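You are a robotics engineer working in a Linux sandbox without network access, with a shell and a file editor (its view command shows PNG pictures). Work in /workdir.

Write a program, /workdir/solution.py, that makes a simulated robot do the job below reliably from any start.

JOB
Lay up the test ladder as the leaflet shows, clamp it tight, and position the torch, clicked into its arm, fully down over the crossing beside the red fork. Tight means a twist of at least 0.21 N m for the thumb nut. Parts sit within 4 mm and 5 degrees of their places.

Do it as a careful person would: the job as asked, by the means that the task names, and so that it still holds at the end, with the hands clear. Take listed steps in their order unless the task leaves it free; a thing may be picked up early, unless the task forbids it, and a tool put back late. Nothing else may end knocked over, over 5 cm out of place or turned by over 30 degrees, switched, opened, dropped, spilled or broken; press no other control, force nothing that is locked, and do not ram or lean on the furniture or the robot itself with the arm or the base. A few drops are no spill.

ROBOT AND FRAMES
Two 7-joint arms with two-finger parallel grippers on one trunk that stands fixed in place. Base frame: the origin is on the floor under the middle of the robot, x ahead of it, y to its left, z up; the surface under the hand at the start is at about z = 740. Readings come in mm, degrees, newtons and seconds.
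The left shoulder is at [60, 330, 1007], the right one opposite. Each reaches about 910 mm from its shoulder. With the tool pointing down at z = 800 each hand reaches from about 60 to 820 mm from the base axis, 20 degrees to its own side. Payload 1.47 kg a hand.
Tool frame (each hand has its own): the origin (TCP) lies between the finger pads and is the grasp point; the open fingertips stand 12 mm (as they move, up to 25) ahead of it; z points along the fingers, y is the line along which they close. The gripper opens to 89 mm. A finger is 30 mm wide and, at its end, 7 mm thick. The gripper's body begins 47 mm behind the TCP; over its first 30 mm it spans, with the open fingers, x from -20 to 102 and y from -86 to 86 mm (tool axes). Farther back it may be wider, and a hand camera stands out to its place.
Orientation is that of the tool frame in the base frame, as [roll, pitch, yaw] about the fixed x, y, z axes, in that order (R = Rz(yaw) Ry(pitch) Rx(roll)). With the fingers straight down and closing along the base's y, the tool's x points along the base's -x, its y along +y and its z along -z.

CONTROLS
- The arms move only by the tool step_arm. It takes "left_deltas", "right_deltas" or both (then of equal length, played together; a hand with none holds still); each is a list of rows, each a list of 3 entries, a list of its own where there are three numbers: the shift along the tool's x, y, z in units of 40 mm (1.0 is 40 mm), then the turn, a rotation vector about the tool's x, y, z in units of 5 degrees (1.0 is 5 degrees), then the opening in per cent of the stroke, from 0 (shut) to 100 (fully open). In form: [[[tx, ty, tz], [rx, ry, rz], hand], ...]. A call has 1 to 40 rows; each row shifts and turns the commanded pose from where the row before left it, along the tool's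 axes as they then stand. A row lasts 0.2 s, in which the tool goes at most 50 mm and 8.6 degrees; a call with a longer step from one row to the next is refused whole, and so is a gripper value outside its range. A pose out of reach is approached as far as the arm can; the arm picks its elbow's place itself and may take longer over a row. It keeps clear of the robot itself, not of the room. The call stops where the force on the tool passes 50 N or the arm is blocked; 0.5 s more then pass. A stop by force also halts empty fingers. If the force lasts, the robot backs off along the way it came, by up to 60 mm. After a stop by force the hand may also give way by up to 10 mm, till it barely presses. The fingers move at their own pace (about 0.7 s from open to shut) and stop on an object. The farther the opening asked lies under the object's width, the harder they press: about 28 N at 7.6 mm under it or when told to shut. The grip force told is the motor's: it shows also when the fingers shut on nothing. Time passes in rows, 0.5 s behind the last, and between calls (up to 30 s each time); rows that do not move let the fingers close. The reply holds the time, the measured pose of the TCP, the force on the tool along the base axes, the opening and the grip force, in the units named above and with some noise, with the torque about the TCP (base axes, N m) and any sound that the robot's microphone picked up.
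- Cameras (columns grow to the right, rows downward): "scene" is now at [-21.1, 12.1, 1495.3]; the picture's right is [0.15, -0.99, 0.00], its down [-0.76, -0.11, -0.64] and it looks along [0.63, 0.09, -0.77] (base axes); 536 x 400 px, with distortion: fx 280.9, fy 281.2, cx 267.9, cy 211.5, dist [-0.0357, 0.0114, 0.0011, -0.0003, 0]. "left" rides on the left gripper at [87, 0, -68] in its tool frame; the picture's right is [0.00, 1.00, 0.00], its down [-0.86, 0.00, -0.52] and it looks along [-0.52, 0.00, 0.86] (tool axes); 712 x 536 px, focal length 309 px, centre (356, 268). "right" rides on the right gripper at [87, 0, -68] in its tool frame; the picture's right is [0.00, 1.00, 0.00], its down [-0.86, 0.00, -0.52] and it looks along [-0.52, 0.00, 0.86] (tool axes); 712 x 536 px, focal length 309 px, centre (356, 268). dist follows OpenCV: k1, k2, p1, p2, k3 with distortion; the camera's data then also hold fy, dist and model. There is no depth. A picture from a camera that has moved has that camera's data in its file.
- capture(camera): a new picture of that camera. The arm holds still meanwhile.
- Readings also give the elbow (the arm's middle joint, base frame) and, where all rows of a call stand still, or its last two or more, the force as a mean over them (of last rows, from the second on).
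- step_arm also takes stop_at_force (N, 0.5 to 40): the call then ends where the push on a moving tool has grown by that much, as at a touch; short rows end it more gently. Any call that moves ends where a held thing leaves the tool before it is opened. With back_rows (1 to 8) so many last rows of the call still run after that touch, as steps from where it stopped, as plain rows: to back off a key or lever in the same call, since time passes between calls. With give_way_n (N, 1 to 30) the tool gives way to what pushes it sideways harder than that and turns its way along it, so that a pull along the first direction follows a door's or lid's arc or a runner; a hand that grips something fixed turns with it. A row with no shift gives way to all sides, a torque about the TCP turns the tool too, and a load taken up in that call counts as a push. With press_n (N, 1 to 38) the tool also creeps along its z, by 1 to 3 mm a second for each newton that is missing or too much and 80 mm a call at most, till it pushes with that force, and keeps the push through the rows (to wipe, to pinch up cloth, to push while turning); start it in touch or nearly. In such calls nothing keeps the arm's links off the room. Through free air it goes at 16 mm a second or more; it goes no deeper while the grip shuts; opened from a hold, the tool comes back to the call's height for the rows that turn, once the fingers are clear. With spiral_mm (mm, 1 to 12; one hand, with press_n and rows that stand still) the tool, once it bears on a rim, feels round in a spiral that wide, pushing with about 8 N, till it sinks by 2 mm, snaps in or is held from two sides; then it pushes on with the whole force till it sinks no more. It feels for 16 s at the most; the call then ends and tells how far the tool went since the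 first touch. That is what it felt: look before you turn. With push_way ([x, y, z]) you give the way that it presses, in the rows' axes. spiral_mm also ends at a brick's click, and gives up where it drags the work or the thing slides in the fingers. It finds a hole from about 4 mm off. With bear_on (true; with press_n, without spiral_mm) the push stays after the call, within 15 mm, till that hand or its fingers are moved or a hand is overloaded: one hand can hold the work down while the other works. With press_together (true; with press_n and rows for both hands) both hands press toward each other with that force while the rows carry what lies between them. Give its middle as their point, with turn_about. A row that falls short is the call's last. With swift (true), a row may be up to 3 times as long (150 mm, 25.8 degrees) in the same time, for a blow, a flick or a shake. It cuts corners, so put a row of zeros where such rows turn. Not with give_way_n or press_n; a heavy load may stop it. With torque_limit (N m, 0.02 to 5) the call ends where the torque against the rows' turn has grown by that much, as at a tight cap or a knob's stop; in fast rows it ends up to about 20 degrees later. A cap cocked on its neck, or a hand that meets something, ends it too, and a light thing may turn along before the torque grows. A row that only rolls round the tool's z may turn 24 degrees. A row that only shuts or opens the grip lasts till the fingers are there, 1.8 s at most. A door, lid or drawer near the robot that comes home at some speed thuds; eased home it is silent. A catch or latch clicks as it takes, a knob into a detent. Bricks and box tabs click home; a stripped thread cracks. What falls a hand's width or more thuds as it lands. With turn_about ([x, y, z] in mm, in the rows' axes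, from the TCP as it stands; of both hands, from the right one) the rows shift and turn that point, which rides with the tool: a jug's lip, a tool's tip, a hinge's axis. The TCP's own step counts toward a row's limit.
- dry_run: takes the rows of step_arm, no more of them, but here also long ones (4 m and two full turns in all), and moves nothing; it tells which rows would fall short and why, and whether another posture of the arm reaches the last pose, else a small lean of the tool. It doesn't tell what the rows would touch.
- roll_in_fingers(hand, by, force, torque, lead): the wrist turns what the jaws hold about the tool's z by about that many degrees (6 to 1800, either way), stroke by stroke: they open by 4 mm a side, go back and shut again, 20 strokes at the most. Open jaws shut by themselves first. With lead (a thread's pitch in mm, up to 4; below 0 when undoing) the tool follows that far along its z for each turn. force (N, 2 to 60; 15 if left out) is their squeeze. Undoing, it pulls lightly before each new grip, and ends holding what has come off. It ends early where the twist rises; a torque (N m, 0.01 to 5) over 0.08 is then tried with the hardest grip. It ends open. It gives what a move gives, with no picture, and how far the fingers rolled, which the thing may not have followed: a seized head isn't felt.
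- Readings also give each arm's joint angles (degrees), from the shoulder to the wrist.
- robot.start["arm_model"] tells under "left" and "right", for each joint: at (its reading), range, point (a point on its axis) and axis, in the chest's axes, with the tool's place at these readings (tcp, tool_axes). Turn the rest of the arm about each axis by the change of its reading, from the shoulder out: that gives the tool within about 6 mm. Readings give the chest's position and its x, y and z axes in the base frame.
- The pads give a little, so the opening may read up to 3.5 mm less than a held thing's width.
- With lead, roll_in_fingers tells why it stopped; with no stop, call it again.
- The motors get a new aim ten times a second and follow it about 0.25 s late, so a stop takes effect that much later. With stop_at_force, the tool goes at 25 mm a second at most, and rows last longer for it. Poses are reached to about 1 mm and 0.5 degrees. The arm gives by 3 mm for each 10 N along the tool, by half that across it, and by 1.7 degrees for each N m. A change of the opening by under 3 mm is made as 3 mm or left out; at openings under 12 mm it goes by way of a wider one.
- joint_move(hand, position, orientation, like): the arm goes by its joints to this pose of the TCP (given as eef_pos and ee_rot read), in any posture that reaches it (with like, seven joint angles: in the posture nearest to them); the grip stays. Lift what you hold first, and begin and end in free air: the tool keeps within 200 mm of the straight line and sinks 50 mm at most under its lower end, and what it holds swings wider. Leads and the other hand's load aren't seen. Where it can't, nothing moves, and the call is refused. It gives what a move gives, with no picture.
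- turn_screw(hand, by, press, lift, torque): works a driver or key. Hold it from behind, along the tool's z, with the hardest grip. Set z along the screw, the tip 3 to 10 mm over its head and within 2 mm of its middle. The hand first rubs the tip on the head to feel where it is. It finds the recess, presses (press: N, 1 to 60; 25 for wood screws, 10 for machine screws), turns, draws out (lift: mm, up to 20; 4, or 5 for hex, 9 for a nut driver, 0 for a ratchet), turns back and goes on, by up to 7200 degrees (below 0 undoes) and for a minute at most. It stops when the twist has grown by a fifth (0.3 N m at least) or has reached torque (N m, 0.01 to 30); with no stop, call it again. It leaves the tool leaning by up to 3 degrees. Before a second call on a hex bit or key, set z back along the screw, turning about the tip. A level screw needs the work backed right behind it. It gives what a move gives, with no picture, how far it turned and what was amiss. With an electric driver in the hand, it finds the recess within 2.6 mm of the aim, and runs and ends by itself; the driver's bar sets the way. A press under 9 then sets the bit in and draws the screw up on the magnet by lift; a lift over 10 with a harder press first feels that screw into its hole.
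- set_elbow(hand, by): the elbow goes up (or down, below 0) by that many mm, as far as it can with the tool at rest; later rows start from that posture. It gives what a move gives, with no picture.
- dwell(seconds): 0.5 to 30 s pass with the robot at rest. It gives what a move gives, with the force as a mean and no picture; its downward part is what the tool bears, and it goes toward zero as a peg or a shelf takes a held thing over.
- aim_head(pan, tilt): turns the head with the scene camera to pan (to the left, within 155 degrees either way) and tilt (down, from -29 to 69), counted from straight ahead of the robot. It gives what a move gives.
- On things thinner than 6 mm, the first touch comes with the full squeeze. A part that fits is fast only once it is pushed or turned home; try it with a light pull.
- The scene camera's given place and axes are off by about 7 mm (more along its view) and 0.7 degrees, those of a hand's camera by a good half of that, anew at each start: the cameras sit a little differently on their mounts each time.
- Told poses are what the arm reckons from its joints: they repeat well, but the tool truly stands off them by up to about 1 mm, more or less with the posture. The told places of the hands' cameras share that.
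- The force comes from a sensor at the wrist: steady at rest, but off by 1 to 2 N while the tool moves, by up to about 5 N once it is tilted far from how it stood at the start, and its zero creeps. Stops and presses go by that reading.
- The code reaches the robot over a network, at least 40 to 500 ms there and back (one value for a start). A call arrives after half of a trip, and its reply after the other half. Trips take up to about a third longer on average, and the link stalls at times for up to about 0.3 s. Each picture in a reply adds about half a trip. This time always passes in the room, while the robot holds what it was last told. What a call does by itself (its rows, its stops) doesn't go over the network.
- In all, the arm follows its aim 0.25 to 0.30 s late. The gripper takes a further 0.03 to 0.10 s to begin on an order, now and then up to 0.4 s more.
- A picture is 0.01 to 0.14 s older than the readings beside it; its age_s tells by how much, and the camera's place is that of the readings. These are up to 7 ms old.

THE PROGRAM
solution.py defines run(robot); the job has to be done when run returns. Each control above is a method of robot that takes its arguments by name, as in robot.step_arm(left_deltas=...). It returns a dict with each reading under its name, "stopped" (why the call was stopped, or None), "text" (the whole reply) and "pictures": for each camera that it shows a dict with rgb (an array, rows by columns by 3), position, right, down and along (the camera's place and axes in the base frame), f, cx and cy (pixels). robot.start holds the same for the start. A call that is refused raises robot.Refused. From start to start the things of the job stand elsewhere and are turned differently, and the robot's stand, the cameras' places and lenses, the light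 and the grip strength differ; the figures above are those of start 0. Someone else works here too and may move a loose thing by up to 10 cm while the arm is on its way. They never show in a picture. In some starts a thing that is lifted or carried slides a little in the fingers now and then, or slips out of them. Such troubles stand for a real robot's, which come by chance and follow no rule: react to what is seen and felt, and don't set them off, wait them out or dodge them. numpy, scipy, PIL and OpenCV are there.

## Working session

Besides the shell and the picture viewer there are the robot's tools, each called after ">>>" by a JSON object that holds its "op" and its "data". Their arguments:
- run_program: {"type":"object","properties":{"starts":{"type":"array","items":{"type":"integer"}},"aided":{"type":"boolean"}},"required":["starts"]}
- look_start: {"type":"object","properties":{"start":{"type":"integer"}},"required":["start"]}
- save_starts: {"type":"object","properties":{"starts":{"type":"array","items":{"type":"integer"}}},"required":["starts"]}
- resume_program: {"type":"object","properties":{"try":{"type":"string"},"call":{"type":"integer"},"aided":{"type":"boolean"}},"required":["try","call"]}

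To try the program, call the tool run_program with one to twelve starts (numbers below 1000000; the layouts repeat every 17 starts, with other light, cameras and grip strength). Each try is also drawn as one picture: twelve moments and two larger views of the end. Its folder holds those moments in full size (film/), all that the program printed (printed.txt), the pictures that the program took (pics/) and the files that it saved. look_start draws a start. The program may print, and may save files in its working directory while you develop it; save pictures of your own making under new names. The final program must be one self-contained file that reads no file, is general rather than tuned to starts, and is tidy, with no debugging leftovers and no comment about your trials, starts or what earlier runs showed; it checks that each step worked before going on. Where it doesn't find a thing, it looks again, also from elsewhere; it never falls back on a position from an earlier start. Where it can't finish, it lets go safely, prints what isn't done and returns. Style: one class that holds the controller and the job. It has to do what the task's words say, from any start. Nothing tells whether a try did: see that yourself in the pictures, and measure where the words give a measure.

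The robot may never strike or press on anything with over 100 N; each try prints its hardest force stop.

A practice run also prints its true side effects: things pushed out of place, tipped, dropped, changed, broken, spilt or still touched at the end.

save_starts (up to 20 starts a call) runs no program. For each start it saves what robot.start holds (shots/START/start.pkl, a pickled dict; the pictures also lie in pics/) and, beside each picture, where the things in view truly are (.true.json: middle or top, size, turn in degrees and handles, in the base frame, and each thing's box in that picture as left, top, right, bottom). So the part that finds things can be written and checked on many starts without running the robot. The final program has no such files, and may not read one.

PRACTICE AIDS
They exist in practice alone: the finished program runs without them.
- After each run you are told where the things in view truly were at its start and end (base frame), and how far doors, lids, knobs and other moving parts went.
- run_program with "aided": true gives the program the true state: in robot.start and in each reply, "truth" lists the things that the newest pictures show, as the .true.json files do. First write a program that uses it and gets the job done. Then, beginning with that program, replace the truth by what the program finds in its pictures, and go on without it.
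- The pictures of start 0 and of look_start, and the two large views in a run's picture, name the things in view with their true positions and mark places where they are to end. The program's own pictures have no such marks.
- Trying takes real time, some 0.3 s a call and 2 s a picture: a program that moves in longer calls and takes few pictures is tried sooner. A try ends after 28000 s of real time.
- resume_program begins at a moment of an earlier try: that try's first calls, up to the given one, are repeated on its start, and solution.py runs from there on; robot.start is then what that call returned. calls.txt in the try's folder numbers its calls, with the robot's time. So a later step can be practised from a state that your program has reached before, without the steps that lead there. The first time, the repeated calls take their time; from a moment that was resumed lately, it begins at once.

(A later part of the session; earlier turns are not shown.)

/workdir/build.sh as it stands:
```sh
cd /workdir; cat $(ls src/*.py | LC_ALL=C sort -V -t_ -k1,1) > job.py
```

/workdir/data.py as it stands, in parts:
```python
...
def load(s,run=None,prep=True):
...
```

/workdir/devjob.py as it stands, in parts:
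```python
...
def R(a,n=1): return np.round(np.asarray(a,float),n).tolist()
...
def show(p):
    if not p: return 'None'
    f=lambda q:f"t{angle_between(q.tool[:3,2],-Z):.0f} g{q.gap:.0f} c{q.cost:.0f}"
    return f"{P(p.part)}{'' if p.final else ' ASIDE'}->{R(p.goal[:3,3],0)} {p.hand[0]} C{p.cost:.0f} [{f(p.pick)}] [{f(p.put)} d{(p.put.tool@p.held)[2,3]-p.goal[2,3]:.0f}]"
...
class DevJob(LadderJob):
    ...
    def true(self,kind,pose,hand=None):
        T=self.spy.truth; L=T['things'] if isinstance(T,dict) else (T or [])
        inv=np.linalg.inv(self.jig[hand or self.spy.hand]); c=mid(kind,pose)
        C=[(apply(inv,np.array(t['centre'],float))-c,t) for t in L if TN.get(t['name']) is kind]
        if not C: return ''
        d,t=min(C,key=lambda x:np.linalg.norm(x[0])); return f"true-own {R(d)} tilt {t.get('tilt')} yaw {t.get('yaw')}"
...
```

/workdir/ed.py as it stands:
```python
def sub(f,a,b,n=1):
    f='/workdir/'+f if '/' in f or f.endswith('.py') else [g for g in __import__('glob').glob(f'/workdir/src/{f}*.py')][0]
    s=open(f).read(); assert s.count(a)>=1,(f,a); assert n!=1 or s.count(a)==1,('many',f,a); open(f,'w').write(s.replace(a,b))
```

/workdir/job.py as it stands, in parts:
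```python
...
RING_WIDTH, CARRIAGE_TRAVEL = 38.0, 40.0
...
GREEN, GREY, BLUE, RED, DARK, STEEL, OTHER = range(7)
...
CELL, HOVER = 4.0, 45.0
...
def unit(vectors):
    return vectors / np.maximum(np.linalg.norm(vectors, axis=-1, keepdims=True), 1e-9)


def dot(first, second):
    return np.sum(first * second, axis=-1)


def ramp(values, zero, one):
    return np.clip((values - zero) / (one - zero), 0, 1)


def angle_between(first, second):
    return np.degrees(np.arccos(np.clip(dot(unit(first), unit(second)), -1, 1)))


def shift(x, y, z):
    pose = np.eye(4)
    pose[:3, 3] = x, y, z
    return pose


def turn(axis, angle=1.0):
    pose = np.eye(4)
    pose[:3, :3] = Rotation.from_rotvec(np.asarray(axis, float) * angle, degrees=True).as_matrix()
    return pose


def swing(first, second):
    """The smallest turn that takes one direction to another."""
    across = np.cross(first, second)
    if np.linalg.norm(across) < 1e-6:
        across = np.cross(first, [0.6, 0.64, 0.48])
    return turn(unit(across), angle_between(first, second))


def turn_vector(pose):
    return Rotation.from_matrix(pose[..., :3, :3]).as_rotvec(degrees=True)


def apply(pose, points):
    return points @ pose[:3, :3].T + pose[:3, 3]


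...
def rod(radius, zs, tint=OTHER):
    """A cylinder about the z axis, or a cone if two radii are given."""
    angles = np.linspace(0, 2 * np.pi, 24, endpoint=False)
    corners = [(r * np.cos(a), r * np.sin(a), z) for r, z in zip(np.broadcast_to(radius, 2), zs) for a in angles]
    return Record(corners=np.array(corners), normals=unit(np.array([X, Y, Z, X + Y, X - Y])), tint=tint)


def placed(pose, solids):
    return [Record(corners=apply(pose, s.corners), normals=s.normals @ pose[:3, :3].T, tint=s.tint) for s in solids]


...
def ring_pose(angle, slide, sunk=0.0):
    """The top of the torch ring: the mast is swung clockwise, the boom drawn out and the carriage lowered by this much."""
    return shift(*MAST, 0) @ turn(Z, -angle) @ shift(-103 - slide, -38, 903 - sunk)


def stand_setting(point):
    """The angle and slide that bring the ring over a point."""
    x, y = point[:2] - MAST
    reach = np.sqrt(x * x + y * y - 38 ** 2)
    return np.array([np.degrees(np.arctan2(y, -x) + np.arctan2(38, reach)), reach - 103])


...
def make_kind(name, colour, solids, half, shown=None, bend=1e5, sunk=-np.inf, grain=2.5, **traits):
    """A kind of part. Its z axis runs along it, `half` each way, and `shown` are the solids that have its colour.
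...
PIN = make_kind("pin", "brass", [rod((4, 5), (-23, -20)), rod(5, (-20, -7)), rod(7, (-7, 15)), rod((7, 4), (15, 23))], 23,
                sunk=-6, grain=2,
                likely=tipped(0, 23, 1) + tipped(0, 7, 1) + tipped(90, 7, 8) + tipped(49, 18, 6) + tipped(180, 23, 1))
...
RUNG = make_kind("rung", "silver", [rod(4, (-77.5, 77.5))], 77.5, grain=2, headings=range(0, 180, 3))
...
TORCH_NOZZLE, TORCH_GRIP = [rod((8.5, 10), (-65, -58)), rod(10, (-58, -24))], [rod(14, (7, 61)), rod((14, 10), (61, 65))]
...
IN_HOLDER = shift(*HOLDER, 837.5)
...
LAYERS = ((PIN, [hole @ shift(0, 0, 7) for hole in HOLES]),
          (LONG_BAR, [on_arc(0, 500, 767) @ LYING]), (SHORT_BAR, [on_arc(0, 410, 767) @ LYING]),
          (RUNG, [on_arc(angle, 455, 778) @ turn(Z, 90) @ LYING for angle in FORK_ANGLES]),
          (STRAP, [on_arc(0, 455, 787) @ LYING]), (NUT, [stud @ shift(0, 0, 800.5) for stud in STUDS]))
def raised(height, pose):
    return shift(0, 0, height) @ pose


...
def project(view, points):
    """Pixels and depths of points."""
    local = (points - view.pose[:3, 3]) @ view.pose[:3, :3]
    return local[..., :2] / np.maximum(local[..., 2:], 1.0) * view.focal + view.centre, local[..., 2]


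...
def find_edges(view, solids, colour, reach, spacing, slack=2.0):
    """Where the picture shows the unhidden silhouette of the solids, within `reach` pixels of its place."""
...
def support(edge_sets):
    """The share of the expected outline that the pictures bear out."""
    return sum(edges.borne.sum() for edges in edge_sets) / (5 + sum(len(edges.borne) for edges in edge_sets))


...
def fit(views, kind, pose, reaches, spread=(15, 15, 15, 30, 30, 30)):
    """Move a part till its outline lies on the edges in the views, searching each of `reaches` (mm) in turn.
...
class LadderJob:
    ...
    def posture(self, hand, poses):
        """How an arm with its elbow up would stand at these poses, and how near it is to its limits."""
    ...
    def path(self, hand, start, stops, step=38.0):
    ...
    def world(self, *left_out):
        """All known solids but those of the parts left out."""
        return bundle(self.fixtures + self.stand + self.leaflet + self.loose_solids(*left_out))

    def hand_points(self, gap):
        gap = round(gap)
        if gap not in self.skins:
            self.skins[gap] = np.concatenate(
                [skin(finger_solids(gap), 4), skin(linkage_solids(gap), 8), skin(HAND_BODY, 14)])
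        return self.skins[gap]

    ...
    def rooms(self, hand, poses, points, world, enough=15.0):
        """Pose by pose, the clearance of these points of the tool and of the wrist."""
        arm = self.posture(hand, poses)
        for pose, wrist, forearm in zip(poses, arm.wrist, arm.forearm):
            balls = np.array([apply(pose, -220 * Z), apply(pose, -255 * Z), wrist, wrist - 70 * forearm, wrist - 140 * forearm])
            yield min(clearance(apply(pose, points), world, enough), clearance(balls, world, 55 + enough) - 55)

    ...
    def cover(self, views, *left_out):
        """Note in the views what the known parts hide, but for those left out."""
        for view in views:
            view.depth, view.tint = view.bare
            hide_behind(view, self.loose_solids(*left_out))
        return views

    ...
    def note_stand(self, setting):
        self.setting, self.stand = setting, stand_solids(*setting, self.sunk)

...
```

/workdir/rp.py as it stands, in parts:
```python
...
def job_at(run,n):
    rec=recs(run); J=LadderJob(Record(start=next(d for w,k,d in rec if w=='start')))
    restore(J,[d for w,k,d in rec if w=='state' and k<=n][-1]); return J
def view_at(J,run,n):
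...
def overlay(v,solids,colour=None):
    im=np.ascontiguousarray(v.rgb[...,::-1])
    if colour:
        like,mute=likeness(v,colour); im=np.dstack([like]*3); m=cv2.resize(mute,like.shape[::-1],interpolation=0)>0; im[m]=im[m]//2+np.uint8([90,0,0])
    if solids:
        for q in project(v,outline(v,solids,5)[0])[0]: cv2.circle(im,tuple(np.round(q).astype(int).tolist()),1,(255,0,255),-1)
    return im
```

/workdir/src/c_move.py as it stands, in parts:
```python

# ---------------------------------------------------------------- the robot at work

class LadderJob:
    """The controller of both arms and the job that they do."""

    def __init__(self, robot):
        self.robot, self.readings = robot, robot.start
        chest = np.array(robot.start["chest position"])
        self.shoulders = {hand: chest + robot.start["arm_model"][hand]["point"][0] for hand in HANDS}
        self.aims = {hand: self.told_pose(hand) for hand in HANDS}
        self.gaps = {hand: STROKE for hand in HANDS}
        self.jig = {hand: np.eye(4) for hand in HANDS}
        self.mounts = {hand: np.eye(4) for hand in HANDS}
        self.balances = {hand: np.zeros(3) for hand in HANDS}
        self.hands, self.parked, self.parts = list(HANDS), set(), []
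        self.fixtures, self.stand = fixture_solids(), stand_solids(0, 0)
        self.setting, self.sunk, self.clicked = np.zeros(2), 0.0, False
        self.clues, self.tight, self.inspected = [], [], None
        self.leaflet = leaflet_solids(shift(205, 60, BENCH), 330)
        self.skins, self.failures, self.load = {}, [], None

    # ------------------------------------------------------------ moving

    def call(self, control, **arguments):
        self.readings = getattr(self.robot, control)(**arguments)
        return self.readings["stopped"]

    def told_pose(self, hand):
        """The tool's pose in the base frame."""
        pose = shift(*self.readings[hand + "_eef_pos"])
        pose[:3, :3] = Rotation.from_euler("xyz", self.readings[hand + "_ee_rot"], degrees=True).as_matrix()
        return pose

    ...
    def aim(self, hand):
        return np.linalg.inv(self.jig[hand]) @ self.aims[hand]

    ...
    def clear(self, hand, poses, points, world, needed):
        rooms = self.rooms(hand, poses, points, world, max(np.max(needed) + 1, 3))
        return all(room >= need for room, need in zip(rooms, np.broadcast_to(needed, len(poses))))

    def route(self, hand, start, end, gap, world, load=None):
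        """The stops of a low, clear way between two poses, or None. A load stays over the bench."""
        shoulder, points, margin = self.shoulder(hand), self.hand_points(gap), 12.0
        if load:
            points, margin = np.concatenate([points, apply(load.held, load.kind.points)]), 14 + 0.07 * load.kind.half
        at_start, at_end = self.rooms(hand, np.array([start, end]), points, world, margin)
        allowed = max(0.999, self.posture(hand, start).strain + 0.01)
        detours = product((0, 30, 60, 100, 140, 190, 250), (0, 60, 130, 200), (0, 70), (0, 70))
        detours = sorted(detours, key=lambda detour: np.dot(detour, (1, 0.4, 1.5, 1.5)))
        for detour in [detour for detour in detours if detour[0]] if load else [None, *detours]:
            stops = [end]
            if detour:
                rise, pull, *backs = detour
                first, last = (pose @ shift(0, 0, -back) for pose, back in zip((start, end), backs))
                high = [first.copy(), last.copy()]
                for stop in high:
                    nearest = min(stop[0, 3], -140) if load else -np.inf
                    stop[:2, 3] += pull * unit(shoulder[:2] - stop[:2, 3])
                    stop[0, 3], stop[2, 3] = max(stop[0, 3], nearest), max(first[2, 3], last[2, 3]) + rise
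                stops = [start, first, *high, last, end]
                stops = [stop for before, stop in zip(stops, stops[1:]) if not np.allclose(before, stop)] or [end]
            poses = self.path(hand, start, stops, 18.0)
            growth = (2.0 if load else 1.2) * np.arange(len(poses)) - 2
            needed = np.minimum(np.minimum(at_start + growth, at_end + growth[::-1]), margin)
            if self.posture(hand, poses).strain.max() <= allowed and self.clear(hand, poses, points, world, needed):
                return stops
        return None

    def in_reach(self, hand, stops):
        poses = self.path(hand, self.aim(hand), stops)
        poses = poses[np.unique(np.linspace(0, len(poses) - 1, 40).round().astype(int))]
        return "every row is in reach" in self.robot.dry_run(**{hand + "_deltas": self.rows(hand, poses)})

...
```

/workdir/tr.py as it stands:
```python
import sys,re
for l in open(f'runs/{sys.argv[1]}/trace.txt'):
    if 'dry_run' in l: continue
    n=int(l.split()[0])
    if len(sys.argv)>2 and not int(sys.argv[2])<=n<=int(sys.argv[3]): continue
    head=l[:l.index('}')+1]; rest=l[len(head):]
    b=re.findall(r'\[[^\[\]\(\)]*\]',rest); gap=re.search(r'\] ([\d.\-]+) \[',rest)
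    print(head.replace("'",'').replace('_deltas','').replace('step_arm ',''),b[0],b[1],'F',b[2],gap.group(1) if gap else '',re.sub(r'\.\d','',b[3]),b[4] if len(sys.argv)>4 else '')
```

View /workdir/o.png

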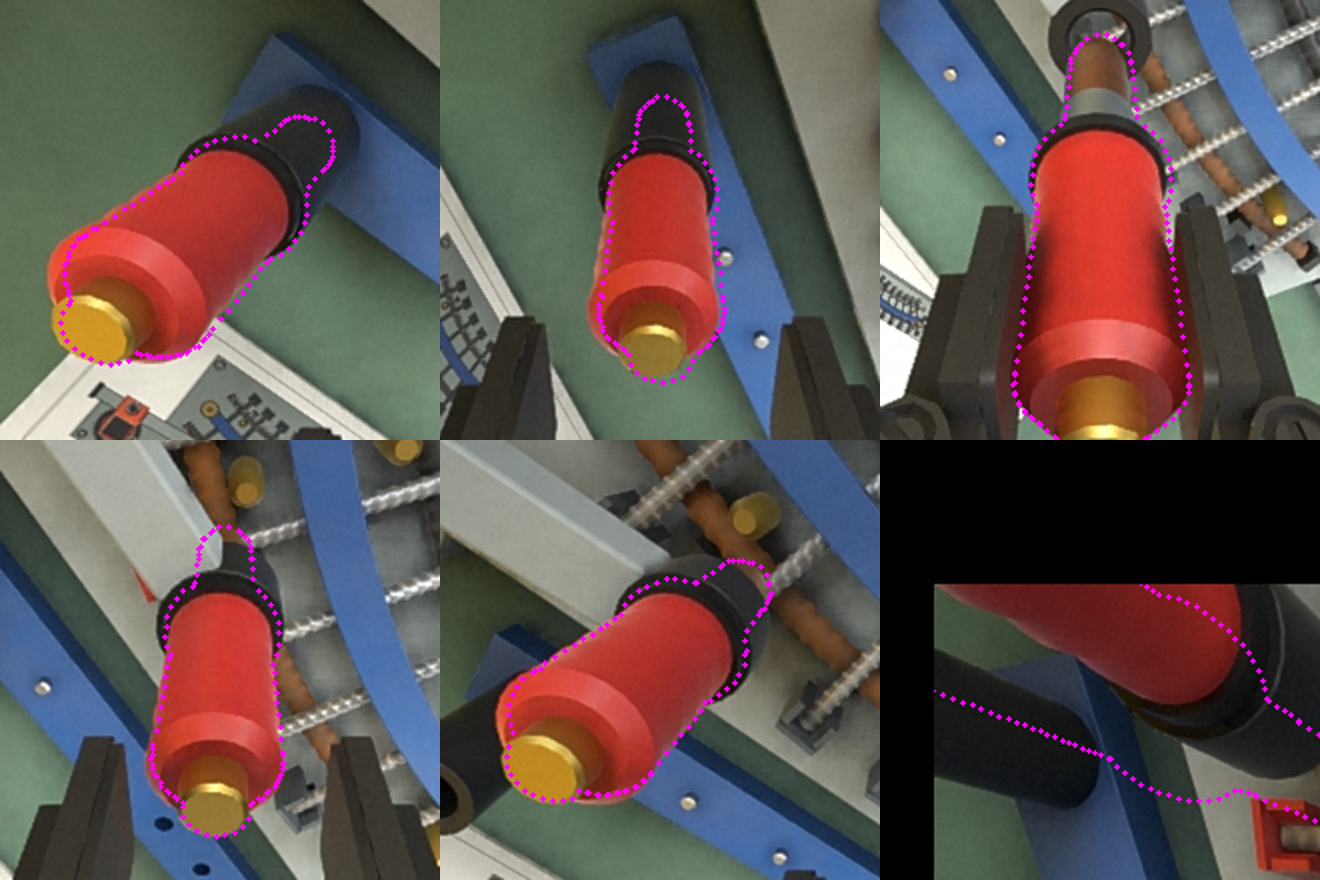

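```bash
cd /workdir; python3 - <<'E'
from ed import sub
sub('b2', '''            "red": (ramp(warmth, -0.05, 0.15), (RED,))}''', '''            "red": (ramp(red, 0.35, 0.75) * ramp(blue, -0.75, -0.5), (RED,)),
            "black": (ramp(light, 4.75, 4.35) * ramp(abs(blue + 0.1), 0.45, 0.3) * ramp(red, 0.3, 0.15), (DARK, OTHER))}''')
E
sh build.sh; cat > s3.py <<'E'
from rp import *
run='024_start5'
sets=[]
for ns,pose in (((655,658),IN_HOLDER),((678,681,684),shift(17,-102,861))):
    vs=[]
    for n in ns:
        J=job_at(run,n)
        if n>674: J.sunk=40; J.note_stand(np.array([88.9,60.4]))
        vs.append(view_at(J,run,n))
    sets.append((vs,pose))
def ev(r,z1,z2,r2,show=False):
    K=make_kind('t','red',[rod(r,(7,z1)),rod((r,r2),(z1,z2))],75)
    out=[fit(vs,K,pose,(5,3,2,1.5,1.5,1)) for vs,pose in sets]
    tot=0
    for (p,s),(vs,_) in zip(out,sets):
        E=[find_edges(v,placed(p,K.shown),'red',4,3,1.0) for v in vs]; tot+=support(E)
        if show: print(p[:3,3],p[:3,2],s,support(E))
    return tot
best=max((ev(r,z1,z1+d,r2),r,z1,d,r2) for r in (13.5,14,14.5) for z1 in (61,63,65,67) for d in (4,6) for r2 in (11,))
print(best); ev(best[1],best[2],best[2]+best[3],best[4],True); ev(14,61,65,10,True)
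RING=make_kind('ring','black',[rod(19,(-24,0))],12)
for ns in ((570,573),(584,587),(597,600),(610,613),(623,626),(636,639),(649,652)):
    J=job_at(run,ns[0])
    if ns[0]>581: J.note_stand(np.array([88.9,60.4]))
    J.stand=J.stand[:-1]; vs=J.cover([view_at(J,run,n) for n in ns])
    for r in (18.5,19,19.5):
        RING=make_kind('ring','black',[rod(r,(-24,0))],12)
        p,s=fit(vs,RING,ring_pose(*J.setting),(10,6,3,2,1.5),(15,15,5,.1,.1,.1)); print(ns,r,p[:3,3],round(s,2),stand_setting(p[:3,3]),end=' | ')
    print()
ims=[overlay(v,placed(p,RING.solids),'black') for v in vs]
cv2.imwrite('o.png',np.hstack(ims))
E
python3 s3.py
```

```text
(np.float64(0.8299827144966299), 14, 65, 4, 11)
[ 140.66 -150.1   835.08] [0.   0.01 1.  ] 0.7052111580873062 0.5162427888107027
[  17.19 -102.82  859.77] [-0. -0.  1.] 0.43007346941188623 0.3137399256859271
[ 139.27 -150.18  839.04] [0.03 0.01 1.  ] 0.6167991190603817 0.42942151921176275
[  16.01 -103.51  862.48] [0.03 0.02 1.  ] 0.3773547785157586 0.23553973945661338
(570, 573) 18.5 [ -43.21 -298.62  904.81] 0.89 [-0.34  0.44] | (570, 573) 19 [ -43.37 -298.28  903.63] 0.92 [-0.16  0.48] | (570, 573) 19.5 [ -43.52 -297.93  902.07] 0.78 [0.04 0.5 ] | 
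(584, 587) 18.5 [ 18.62 -97.86 904.46] 0.72 [88.81 59.97] | (584, 587) 19 [ 18.88 -97.66 903.39] 0.72 [88.9 60.1] | (584, 587) 19.5 [ 19.14 -97.45 901.85] 0.6 [89.   60.24] | 
(597, 600) 18.5 [ 19.1  -96.59 904.62] 0.73 [88.98 61.11] | (597, 600) 19 [ 19.38 -96.38 903.65] 0.76 [89.08 61.25] | (597, 600) 19.5 [ 19.61 -96.12 902.11] 0.61 [89.17 61.45] | 
(610, 613) 18.5 [ 19.52 -96.03 903.95] 0.72 [89.13 61.56] | (610, 613) 19 [ 19.59 -95.81 903.29] 0.72 [89.16 61.76] | (610, 613) 19.5 [ 19.85 -95.58 901.77] 0.61 [89.25 61.93] | 
(623, 626) 18.5 [ 19.26 -96.11 904.1 ] 0.72 [89.04 61.54] | (623, 626) 19 [ 19.53 -95.93 903.23] 0.71 [89.14 61.66] | (623, 626) 19.5 [ 20.01 -95.57 901.49] 0.6 [89.31 61.91] | 
(636, 639) 18.5 [ 19.46 -95.56 903.85] 0.72 [89.12 62.04] | (636, 639) 19 [ 19.8  -95.35 902.71] 0.74 [89.24 62.17] | (636, 639) 19.5 [ 20.12 -95.11 901.33] 0.64 [89.35 62.33] | 
(649, 652) 18.5 [ 20.08 -95.36 904.17] 0.64 [89.33 62.1 ] | (649, 652) 19 [ 19.87 -95.08 902.85] 0.65 [89.26 62.43] | (649, 652) 19.5 [ 19.53 -94.73 901.59] 0.6 [89.15 62.85] | 
```

View /workdir/o.png

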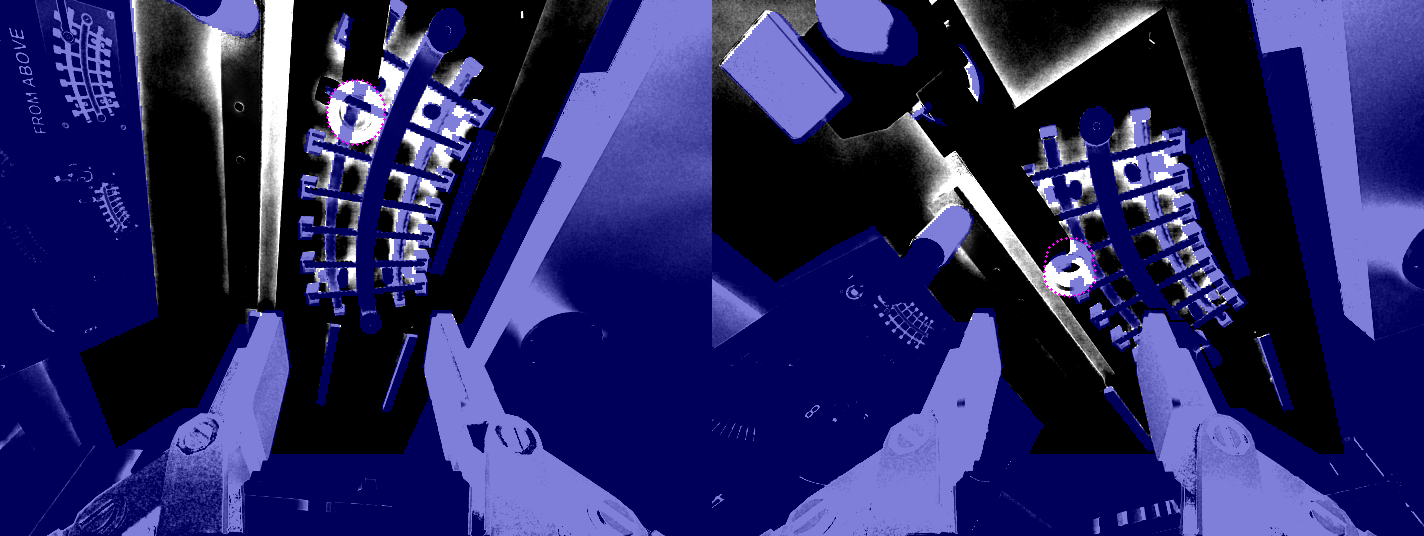

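```bash
cd /workdir; cat > s3.py <<'E'
from rp import *
run='024_start5'
def cropq(im,q,h=110,f=2):
    im=np.pad(im,((h,h),(h,h),(0,0))); return cv2.resize(im[q[1]:q[1]+2*h,q[0]:q[0]+2*h],None,fx=f,fy=f,interpolation=cv2.INTER_CUBIC)
K=make_kind('t','red',[rod(14,(7,65)),rod((14,11),(65,69))],75)
ims=[]
for ns,pose in (((655,658),IN_HOLDER),((678,681,684),shift(17,-102,861))):
    vs=[]
    for n in ns:
        J=job_at(run,n)
        if n>674: J.sunk=40; J.note_stand(np.array([88.9,60.4]))
        vs.append(view_at(J,run,n))
    p,s=fit(vs,K,pose,(5,3,2,1.5,1.5,1))
    for v in vs:
        im=overlay(v,None,'red'); e=find_edges(v,placed(p,K.shown),'red',6,4,3.0)
        for q,b in zip(project(v,e.points)[0],e.borne): cv2.circle(im,tuple(np.round(q).astype(int).tolist()),1,(0,255,0) if b>.5 else (0,0,255),-1)
        ims.append(cropq(im,project(v,apply(p,35*Z))[0].astype(int)))
ims.append(ims[0]*0)
cv2.imwrite('o.png',np.vstack([np.hstack(ims[k:k+3]) for k in range(0,len(ims),3)]))
E
python3 s3.py; grep -h -A3 'torch' shots/0/pics/*.true.json | head -20; python3 - <<'E'
import json,glob
for f in glob.glob('/workdir/shots/[0-5]/**/*.true.json',recursive=True)[:18]:
    d=json.load(open(f)); L=d['things'] if isinstance(d,dict) else d
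    for t in L:
        if 'torch' in t['name']: print({k:v for k,v in t.items() if k!='box'})
E
```

```text
(no output)
```

View /workdir/o.png

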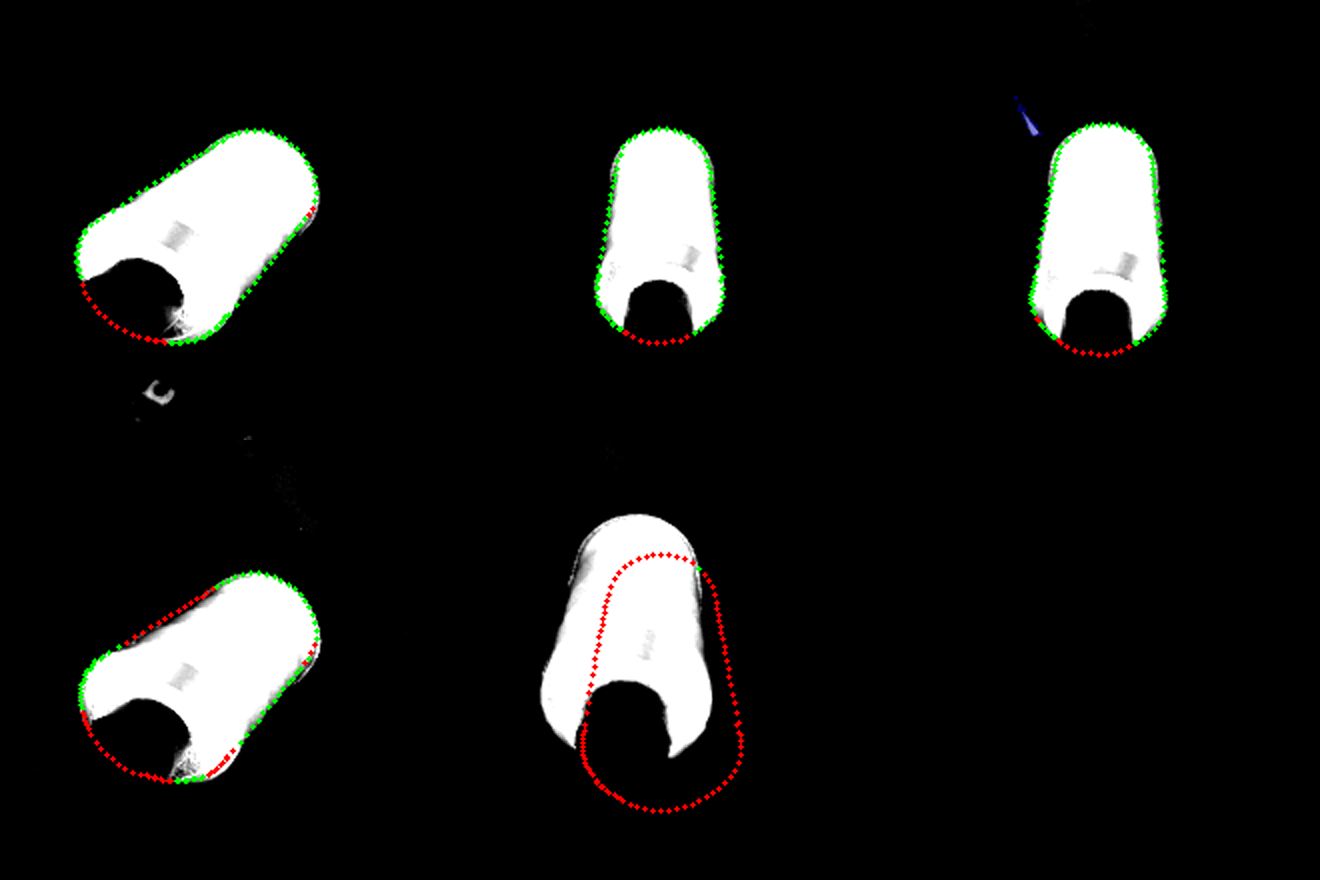

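```bash
cd /workdir; python3 - <<'E'
from ed import sub
sub('b2', '''            "red": (ramp(red, 0.35, 0.75) * ramp(blue, -0.75, -0.5), (RED,)),''', '''            "red": (np.maximum(ramp(warmth, 0.15, 0.5), brass * ramp(red, 0.32, 0.22)), (RED,)),''')
sub('b2', '''            "brass": (ramp(0.2 * ramp(light, 5.2, 5.5) - blue, 0.3, 0.6) * ramp(warmth, 0.05, -0.06), (OTHER,)),''', '''            "brass": (brass, (OTHER,)),''')
sub('b2', '''    shade = cv2.morphologyEx(''', '''    brass = ramp(0.2 * ramp(light, 5.2, 5.5) - blue, 0.3, 0.6) * ramp(warmth, 0.05, -0.06)
    shade = cv2.morphologyEx(''')
E
sed -i 's/brass \* ramp(red, 0.32, 0.22))/brass)/' src/b2_colour.py
sh build.sh; cat > s3.py <<'E'
from rp import *
from scipy.optimize import minimize
run='024_start5'
def cropq(im,q,h=110,f=2):
    im=np.pad(im,((h,h),(h,h),(0,0))); return cv2.resize(im[q[1]:q[1]+2*h,q[0]:q[0]+2*h],None,fx=f,fy=f,interpolation=cv2.INTER_CUBIC)
sets=[]
for ns,pose in (((655,658),IN_HOLDER),((678,681),shift(17,-102,861))):
    vs=[]
    for n in ns:
        J=job_at(run,n)
        if n>674: J.sunk=40; J.note_stand(np.array([88.9,60.4]))
        vs.append(view_at(J,run,n))
    sets.append((vs,pose))
def K(x): r,z1,z2,rc,z3=x; return make_kind('t','red',[rod(r,(6,z1)),rod((r,11),(z1,z2)),rod(rc,(z2,z3))],75)
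def ev(x):
    k=K(x); t=0
    for vs,pose in sets:
        p,s=fit(vs,k,pose,(5,3,2,1.5,1.5),(15,15,15,1,1,1)); t+=support([find_edges(v,placed(p,k.shown),'red',5,3,1.5) for v in vs])
    return -t
x=np.array([14,63,67,6.5,75.5])
for it in range(2):
    for i,ds in enumerate(((-.5,0,.5),(-2,-1,0,1,2),(-1,0,1),(-.5,0,.5),(-2,-1,0,1,2))):
        x=min((x+d*np.eye(5)[i] for d in ds),key=ev)
    print(x,ev(x))
k=K(x); ims=[]
for vs,pose in sets:
    p,s=fit(vs,k,pose,(5,3,2,1.5,1.5,1)); print(p[:3,3],p[:3,2],s)
    for v in vs:
        im=overlay(v,None,'red'); e=find_edges(v,placed(p,k.shown),'red',6,4,3.0)
        for q,b in zip(project(v,e.points)[0],e.borne): cv2.circle(im,tuple(np.round(q).astype(int).tolist()),1,(0,255,0) if b>.5 else (0,0,255),-1)
        ims.append(cropq(im,project(v,apply(p,35*Z))[0].astype(int),90))
cv2.imwrite('o.png',np.hstack(ims))
E
python3 s3.py
```

```text
[14.5 63.  68.   7.  75.5] -1.4627279501900488
[14.5 63.  68.   7.  75.5] -1.4627279501900488
[ 140.67 -149.81  836.44] [0. 0. 1.] 0.8465694893928026
[  17.03 -102.54  861.11] [ 0. -0.  1.] 0.8090533144115156
```

View /workdir/o.png

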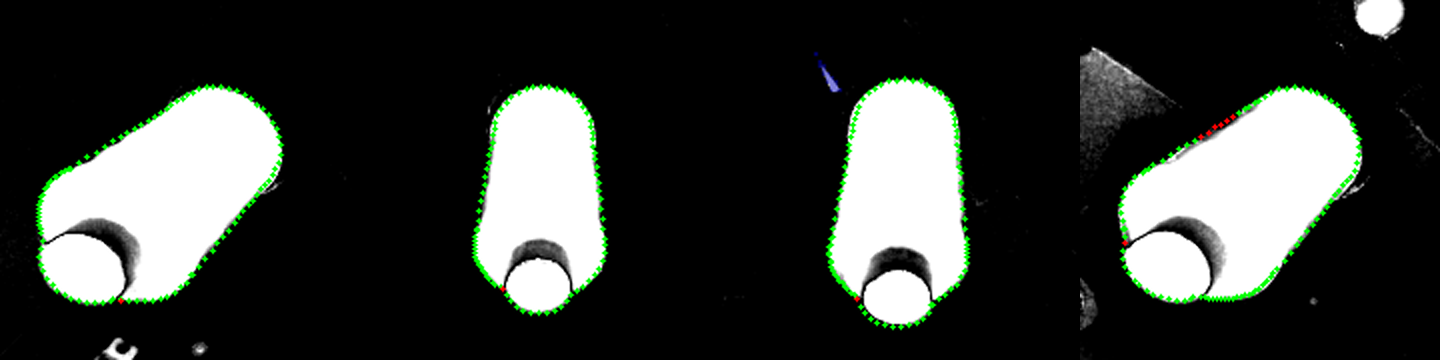

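```bash
cd /workdir; python3 - <<'E'
from ed import sub
sub('a2','''TORCH_NOZZLE, TORCH_GRIP = [rod((8.5, 10), (-65, -58)), rod(10, (-58, -24))], [rod(14, (7, 61)), rod((14, 10), (61, 65))]
TORCH = make_kind("torch", "red", [rod(1, (-75.5, -65)), *TORCH_NOZZLE, rod(10, (-24, 2)), rod(16.5, (2, 7)), *TORCH_GRIP,
                                   rod(6.5, (65, 75.5))], 75.5, TORCH_NOZZLE + TORCH_GRIP, sunk=3, headings=range(0, 360, 10))
''','''TORCH_GRIP = [rod(14.5, (6, 63)), rod((14.5, 11), (63, 68)), rod(7, (68, 75.5))]
TORCH = make_kind("torch", "red", [rod(1, (-75.5, -65)), rod((8.5, 10), (-65, -58)), rod(10, (-58, 2)), rod(16.5, (2, 6)),
                                   *TORCH_GRIP], 75.5, TORCH_GRIP, sunk=5, headings=range(0, 360, 10))
RING = make_kind("ring", "black", [rod(RING_WIDTH / 2, (-24, 0))], 12)
''')
sub('a2','837.5','836.5')
sub('a1','HOLDER = np.array([139.5, -148.2])','HOLDER = np.array([140.5, -149.5])')
E
sh build.sh; for r in 5 2 10 9 7 4; do echo == $r; grep -B12 'no clear way' runs/024_start$r/log.txt | grep -e PLAN -e 'no clear' | grep -v raise | sed -e 's/\.0\b//g' -e 's/, /,/g' -e 's/ t=.*cpu=[0-9]*//'| cut -c1-170 | head -6; done
```

```text
== 5
[297] PLAN rung[163,-373,744]z[0.34,-0.94,-0]->[-18,44,778] r C24 [t5 g22 c4] [t0 g18 c2 d0]
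    self.log('PLAN',show(plan)); return super().carry_out(plan)
RuntimeError: there is no clear way for a rung
[306] PLAN rung[163,-373,744]z[0.34,-0.94,0]->[-18,44,778] r C11 [t0 g22 c0] [t0 g18 c0 d0]
    self.log('PLAN',show(plan)); return super().carry_out(plan)
RuntimeError: there is no clear way for a rung
== 2
[313] PLAN rung[157,-299,744]z[0.21,-0.98,0]->[-18,44,778] r C37 [t28 g22 c9] [t28 g18 c9 d0]
    self.log('PLAN',show(plan)); return super().carry_out(plan)
RuntimeError: there is no clear way for a rung
[410] PLAN rung[157,-299,744]z[0.21,-0.98,-0]->[-35,-129,778] r C49 [t28 g22 c7] [t28 g18 c17 d3]
    self.log('PLAN',show(plan)); return super().carry_out(plan)
RuntimeError: there is no clear way for a rung
== 10
[325] PLAN rung[125,-387,744]z[0.03,1,0]->[-18,44,778] r C20 [t0 g22 c3] [t0 g18 c2 d0]
    self.log('PLAN',show(plan)); return super().carry_out(plan)
RuntimeError: there is no clear way for a rung
[335] PLAN rung[125,-387,744]z[0.03,1,0]->[-18,44,778] r C11 [t0 g22 c0] [t0 g18 c1 d0]
    self.log('PLAN',show(plan)); return super().carry_out(plan)
RuntimeError: there is no clear way for a rung
== 9
[197] PLAN pin[146,-247,763]z[0,0,1]->[-0,-115,767] l C78 [t36 g26 c43] [t36 g24 c20 d0]
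RuntimeError: the left hand has no clear way
[200] PLAN pin[146,-247,763]z[0,0,1]->[-0,-115,767] l C104 [t36 g26 c69] [t36 g24 c20 d0]
RuntimeError: the left hand has no clear way
[203] PLAN pin[146,-247,763]z[0,0,1]->[-0,-115,767] l C129 [t36 g26 c94] [t36 g24 c20 d0]
RuntimeError: the left hand has no clear way
== 7
[154] PLAN pin[152,-287,763]z[0,-0,1]->[-58,101,767] r C46 [t48 g26 c17] [t48 g24 c12 d0]
RuntimeError: the right hand has no clear way
== 4
[471] PLAN rung[-16,-52,805]z[0.98,-0.05,-0.17] ASIDE->[-92,-520,744] r C97 [t11 g22 c6] [t15 g18 c5 d0]
RuntimeError: the right hand has no clear way
[478] PLAN rung[-16,-52,805]z[0.98,-0.05,-0.17] ASIDE->[-92,-520,744] r C89 [t25 g22 c7] [t15 g18 c4 d0]
RuntimeError: the right hand has no clear way
[487] PLAN rung[-29,129,791]z[0.96,0.29,-0.06] ASIDE->[-92,-520,744] r C107 [t25 g22 c13] [t28 g18 c7 d0]
RuntimeError: the right hand has no clear way
```

```bash
cd /workdir; cat > s4.py <<'E'
from rp import *
import time
def why(J,hand,start,end,gap,world,load,detours):
    shoulder, points, margin = J.shoulder(hand), J.hand_points(gap), 12.0
    if load: points, margin = np.concatenate([points, apply(load.held, load.kind.points)]), 14 + 0.07 * load.kind.half
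    a,b=J.rooms(hand,np.array([start,end]),points,world,margin); print(' ends',round(a,1),round(b,1),'margin',margin,'shoulder',shoulder, 'rolls',J.posture(hand,np.array([start,end])).roll)
    for rise,pull in detours:
        high=[start.copy(),end.copy()]
        for stop in high:
            nearest = min(stop[0, 3], -140) if load else -np.inf
            stop[:2, 3] += pull * unit(shoulder[:2] - stop[:2, 3])
            stop[0, 3], stop[2, 3] = max(stop[0, 3], nearest), max(start[2, 3], end[2, 3]) + rise
        poses=J.path(hand,start,[*high,end],18.0); growth = (2.0 if load else 1.2) * np.arange(len(poses)) - 2
        need=np.minimum(np.minimum(a+growth,b+growth[::-1]),margin); r=np.array(list(J.rooms(hand,poses,points,world,margin+1))); k=np.argmin(r-need)
        s=J.posture(hand,poses).strain
        print('  ',rise,pull,'n',len(poses),'worst',k,poses[k,:3,3].round(),'room',r[k].round(1),'need',need[k].round(1),'strain',s.max().round(2),'at',s.argmax())
for run,n,kind,xy,goal in (('024_start5',306,RUNG,(163,-373),LAYERS[3][1][2]),('024_start10',335,RUNG,(125,-387),LAYERS[3][1][2]),('024_start2',313,RUNG,(157,-299),LAYERS[3][1][2])):
    J=job_at(run,n); part=min((p for p in J.parts if p.kind is kind),key=lambda p:np.linalg.norm(p.pose[:2,3]-xy))
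    plan=J.plan(part,goal,True,['right']); print(run,show(plan))
    ends=[raised(s.lift,s.tool) for s in (plan.pick,plan.put)]
    why(J,'right',*ends,8,J.world(part),Record(kind=kind,held=plan.held),[(140,0),(190,0),(250,0),(190,130),(250,130)])
J=job_at('024_start9',197); part=min((p for p in J.parts if p.kind is PIN),key=lambda p:np.linalg.norm(p.pose[:2,3]-(146,-247)))
plan=J.plan(part,LAYERS[0][1][2],True); print(show(plan),J.aim('left'))
g=raised(1.5, plan.pick.tool) @ shift(0, 0, -HOVER); print(g)
why(J,'left',J.aim('left'),g,26,J.world(),None,[(0,0),(60,0),(140,0),(190,0),(250,0),(190,130)])
E
python3 s4.py; python3 tr.py 024_start9 197 201 | cut -c1-330;  python3 tr.py 024_start7 155 160 | cut -c1-330
```

```text
024_start5 rung[163.0, -373.0, 744.0]z[0.34, -0.94, 0.0]->[-18.0, 44.0, 778.0] r C11 [t0 g22 c0] [t0 g18 c0 d0]
 ends 8.1 4.0 margin 19.425 shoulder [-383.93 -460.16 1007.11] rolls [-77.19 -47.17]
   140 0 n 46 worst 7 [ 170. -392.  914.] room -8.7 need 19.4 strain 0.0 at 0
   190 0 n 51 worst 7 [ 170. -392.  923.] room -3.9 need 19.4 strain 0.25 at 39
   250 0 n 58 worst 7 [ 170. -392.  909.] room -9.0 need 19.4 strain 0.82 at 43
   190 130 n 50 worst 7 [ 100. -400.  899.] room -5.8 need 19.4 strain 0.0 at 0
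   250 130 n 56 worst 8 [ 105. -400.  919.] room -5.1 need 19.4 strain 0.0 at 0
024_start10 rung[125.0, -387.0, 744.0]z[0.03, 1.0, 0.0]->[-18.0, 44.0, 778.0] r C11 [t0 g22 c0] [t0 g18 c1 d0]
 ends 8.0 4.0 margin 19.425 shoulder [-433.22 -459.33 1006.38] rolls [-97.32 -43.75]
   140 0 n 46 worst 7 [ 124. -407.  914.] room 1.1 need 19.4 strain 0.48 at 37
   190 0 n 51 worst 7 [ 124. -407.  922.] room 1.1 need 19.4 strain 0.86 at 39
   250 0 n 58 worst 7 [ 124. -407.  909.] room 1.1 need 19.4 strain 1.0 at 37
   190 130 n 50 worst 7 [  54. -413.  899.] room 2.7 need 19.4 strain 0.0 at 0
   250 130 n 56 worst 7 [  68. -412.  899.] room 1.3 need 19.4 strain 0.0 at 0
024_start2 rung[157.0, -299.0, 744.0]z[0.21, -0.98, 0.0]->[-18.0, 44.0, 778.0] r C37 [t28 g22 c9] [t28 g18 c9 d0]
 ends 7.6 4.0 margin 19.425 shoulder [-482.25 -461.75 1007.75] rolls [-64.94  99.35]
   140 0 n 61 worst 7 [ 166. -339.  918.] room -8.7 need 19.4 strain 0.51 at 10
   190 0 n 66 worst 7 [ 166. -339.  927.] room -3.9 need 19.4 strain 0.84 at 12
   250 0 n 73 worst 7 [ 166. -339.  913.] room -9.1 need 19.4 strain 1.0 at 13
   190 130 n 70 worst 8 [  86. -354.  922.] room -17.2 need 19.4 strain 0.0 at 0
   250 130 n 76 worst 10 [  84. -354.  964.] room -10.7 need 19.4 strain 0.0 at 0
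pin[146.0, -247.0, 763.0]z[0.0, 0.0, 1.0]->[-0.0, -115.0, 767.0] l C83 [t36 g20 c48] [t36 g24 c20 d0] [[ -0.94   0.34   0.   -23.52]
 [  0.33   0.89  -0.31 -86.63]
 [ -0.11  -0.29  -0.95 852.33]
 [  0.     0.     0.     1.  ]]
[[  -0.67   -0.56   -0.49  172.16]
 [  -0.45    0.83   -0.33 -229.74]
 [   0.59    0.     -0.81  831.78]
 [   0.      0.      0.      1.  ]]
 ends 12.0 3.6 margin 12.0 shoulder [-384.12 -200.12 1007.26] rolls [ 120.37 -153.  ]
   0 0 n 49 worst 31 [ 118. -186.  852.] room -13.6 need 12.0 strain 0.72 at 48
   60 0 n 55 worst 34 [ 118. -186.  912.] room -2.3 need 12.0 strain 0.72 at 54
   140 0 n 63 worst 60 [ 172. -230.  860.] room 3.6 need 4.0 strain 1.0 at 52
   190 0 n 69 worst 66 [ 172. -230.  857.] room 3.6 need 4.0 strain 1.0 at 50
   250 0 n 76 worst 72 [ 172. -230.  870.] room 4.1 need 5.2 strain 1.0 at 48
   190 130 n 73 worst 69 [ 151. -229.  867.] room -8.4 need 5.2 strain 0.72 at 68
199 t=343.3 {left: 15} [668.0, 283.3, 863.1] [-144.1, -0.2, -180.0] F [0.4, 0.1, 0.1] 23.5 [-4, 37, -3, 86, 41, 68, 152] 
156 t=253.6 {right: 28} [576.6, -244.8, 842.0] [-144.3, 3.0, 40.8] F [0.2, 0.9, 1.1] 23.5 [6, 39, -10, 84, 29, 86, -53] 
159 t=258.5 {right: 20} [596.4, -198.2, 824.4] [-179.5, 47.9, -88.4] F [1.9, 3.6, 1.5] 26.4 [13, 32, -19, 106, 65, 68, 45] 
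```

```bash
cd /workdir; python3 - <<'E'
from ed import sub
s=open('src/c_move.py').read()
a=s.index('    def route('); b=s.index('    def in_reach(')
s=s[:a]+'''    def route(self, hand, start, end, gap, world, load=None):
        """The stops of a low, clear way between two poses, or None. A load stays over the bench."""
        ends, points, margin, growth, front = np.array([start, end]), self.hand_points(gap), 12.0, 0.07, -np.inf
        if load:
            points = np.concatenate([points, apply(load.held, load.kind.points)])
            margin, growth, front = 14 + 0.07 * load.kind.half, 0.12, min(*ends[:, 0, 3], -140) - 3
        at_ends = np.array(list(self.rooms(hand, ends, points, world, margin)))
        allowed = max(0.999, self.posture(hand, start).strain + 0.01)

        def passable(*stops):
            poses = self.path(hand, stops[0], stops[1:], 18.0)
            distances = np.linalg.norm(poses[:, None, :3, 3] - ends[:, :3, 3], axis=2)
            needed = np.minimum((at_ends - 1.5 + growth * distances).min(1), margin)
            return (poses[:, 0, 3].min() > front and self.posture(hand, poses).strain.max() <= allowed
                    and self.clear(hand, poses, points, world, needed))

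        if not load and passable(start, end):
            return [end]
        detours = product((30, 60, 100, 140, 190), (0, 60, 130), (0, 70), (0, 70))
        for rise, pull, *backs in sorted(detours, key=lambda detour: np.dot(detour, (1, 0.4, 1.5, 1.5))):
            first, last = (pose @ shift(0, 0, -back) for pose, back in zip(ends, backs))
            high = [first.copy(), last.copy()]
            for stop in high:
                stop[:2, 3] += pull * unit((self.shoulder(hand) - stop[:3, 3])[:2])
                stop[0, 3], stop[2, 3] = max(stop[0, 3], front + 3), max(first[2, 3], last[2, 3]) + rise
            stops = [first] * bool(backs[0]) + high + [last] * bool(backs[1]) + [end]
            if passable(start, *stops):
                return stops
        return explore(start, end, passable)

'''+s[b:]
s=s.replace('''
# ---------------------------------------------------------------- the robot at work
''','''
# ---------------------------------------------------------------- the robot at work

def explore(start, end, passable):
    """Stops from start to end, found by growing a tree of passable legs from each; None if the trees never meet."""
    chance, ends, trees = np.random.default_rng(0), np.array([start, end]), ([[start]], [[end]])
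    turns = [*ends[:, :3, :3], *((swing(pose[:3, 2], -Z) @ pose)[:3, :3] for pose in ends)]

    def nearest(tree, pose):
        tips = np.array([way[-1] for way in tree])
        return tree[np.argmin(np.linalg.norm((tips - pose) * (50, 50, 50, 1), axis=(1, 2)))]

    for attempt in range(900):
        tree, target = trees[attempt % 2], np.eye(4)
        target[:3, 3] = chance.uniform(ends[:, :3, 3].min(0) - (220, 150, 0), ends[:, :3, 3].max(0) + (80, 150, 90 + attempt / 2))
        target[:3, :3] = turns[chance.integers(4)]
        way = nearest(tree, target)
        stop, reach = way[-1].copy(), chance.choice((25, 50, 100))
        stop[:3, 3] += reach * unit(target[:3, 3] - stop[:3, 3] if chance.random() < 0.7 else chance.normal(size=3) + Z)
        stop = stop @ turn(turn_vector(np.linalg.inv(stop) @ target), chance.choice((0, 0, 0.25, 1)))
        if passable(way[-1], stop):
            tree.append(way + [stop])
            other = nearest(trees[1 - attempt % 2], stop)
            if passable(stop, other[-1]):
                stops, kept = (tree[-1] + other[::-1])[::-1 if attempt % 2 else 1], [0]
                while kept[-1] < len(stops) - 1:
                    farther = range(len(stops) - 1, kept[-1] + 1, -1)
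                    kept.append(next((k for k in farther if passable(stops[kept[-1]], stops[k])), kept[-1] + 1))
                return [stops[k] for k in kept[1:]]
    return None

''')
open('src/c_move.py','w').write(s)
E
sh build.sh; cat > s4.py <<'E'
from rp import *
import time
def rep(J,hand,a,b,gap,world,load):
    t=time.time(); st=J.route(hand,a,b,gap,world,load); print('  ',round(time.time()-t,1),'s',st and [(R(s[:3,3],0),round(float(angle_between(s[:3,2],-Z))),round(float(J.posture(hand,s).roll))) for s in [a]+st])
for run,n,kind,xy,goal in (('024_start5',306,RUNG,(163,-373),LAYERS[3][1][2]),('024_start10',335,RUNG,(125,-387),LAYERS[3][1][2]),('024_start2',313,RUNG,(157,-299),LAYERS[3][1][2])):
    J=job_at(run,n); part=min((p for p in J.parts if p.kind is kind),key=lambda p:np.linalg.norm(p.pose[:2,3]-xy))
    plan=J.plan(part,goal,True,['right']); print(run,show(plan))
    ends=[raised(s.lift,s.tool) for s in (plan.pick,plan.put)]
    rep(J,'right',*ends,8,J.world(part),Record(kind=kind,held=plan.held))
for run,n,xy,goal,hand in (('024_start9',197,(146,-247),LAYERS[0][1][2],'left'),('024_start7',154,(152,-287),LAYERS[0][1][1],'right')):
    J=job_at(run,n); part=min((p for p in J.parts if p.kind is PIN),key=lambda p:np.linalg.norm(p.pose[:2,3]-xy))
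    plan=J.plan(part,goal,True,[hand]); print(show(plan))
    rep(J,hand,J.aim(hand),raised(1.5, plan.pick.tool) @ shift(0, 0, -HOVER),26,J.world(),None)
    ends=[raised(s.lift,s.tool) for s in (plan.pick,plan.put)]
    rep(J,hand,*ends,14,J.world(part),Record(kind=PIN,held=plan.held))
E
python3 s4.py
```

```text
024_start5 rung[163.0, -373.0, 744.0]z[0.34, -0.94, 0.0]->[-18.0, 44.0, 778.0] r C11 [t0 g22 c0] [t0 g18 c0 d0]
   1.4 s [([170.0, -392.0, 773.0], 0, -77), ([151.0, -400.0, 819.0], 0, -77), ([-8.0, -420.0, 980.0], 0, -1), ([-89.0, -241.0, 995.0], 0, -107), ([2.0, 46.0, 815.0], 0, -47)]
024_start10 rung[125.0, -387.0, 744.0]z[0.03, 1.0, 0.0]->[-18.0, 44.0, 778.0] r C11 [t0 g22 c0] [t0 g18 c1 d0]
   1.7 s [([124.0, -407.0, 773.0], 0, -97), ([110.0, -408.0, 838.0], 0, -97), ([10.0, -448.0, 899.0], 0, 4), ([-31.0, -312.0, 996.0], 0, -112), ([-93.0, -127.0, 915.0], 0, -136), ([2.0, 46.0, 815.0], 0, -44)]
024_start2 rung[157.0, -299.0, 744.0]z[0.21, -0.98, 0.0]->[-18.0, 44.0, 778.0] r C37 [t28 g22 c9] [t28 g18 c9 d0]
   3.5 s [([166.0, -339.0, 777.0], 28, -65), ([81.0, -508.0, 942.0], 22, -96), ([-64.0, -472.0, 949.0], 28, -53), ([-126.0, -295.0, 912.0], 28, -68), ([-141.0, -230.0, 885.0], 28, 107), ([-59.0, 40.0, 819.0], 28, 99)]
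pin[146.0, -247.0, 763.0]z[0.0, 0.0, 1.0]->[-0.0, -115.0, 767.0] l C83 [t36 g20 c48] [t36 g24 c20 d0]
   1.5 s [([-24.0, -87.0, 852.0], 18, 120), ([175.0, -74.0, 978.0], 18, 136), ([196.0, -231.0, 900.0], 28, -164), ([172.0, -230.0, 832.0], 36, -153)]
   3.6 s [([150.0, -244.0, 802.0], 36, -154), ([171.0, -238.0, 847.0], 36, -152), ([212.0, -230.0, 1020.0], 0, -143), ([172.0, -154.0, 969.0], 0, -151), ([162.0, -106.0, 956.0], 36, 102), ([78.0, -88.0, 905.0], 9, 73), ([-1.0, -120.0, 818.0], 36, 130)]
pin[152.0, -287.0, 763.0]z[0.0, -0.0, 1.0]->[-58.0, 101.0, 767.0] r C46 [t48 g26 c17] [t48 g24 c12 d0]
   0.5 s [([51.0, 32.0, 848.0], 0, 111), ([51.0, 32.0, 971.0], 0, 111), ([154.0, -381.0, 971.0], 48, -60), ([154.0, -381.0, 871.0], 48, -51), ([153.0, -329.0, 824.0], 48, -48)]
   2.0 s [([152.0, -295.0, 801.0], 48, -47), ([41.0, -357.0, 862.0], 48, -44), ([-83.0, -391.0, 948.0], 38, -83), ([-137.0, -293.0, 952.0], 0, 156), ([-43.0, 69.0, 865.0], 48, 63), ([-66.0, 103.0, 817.0], 48, 58)]
```

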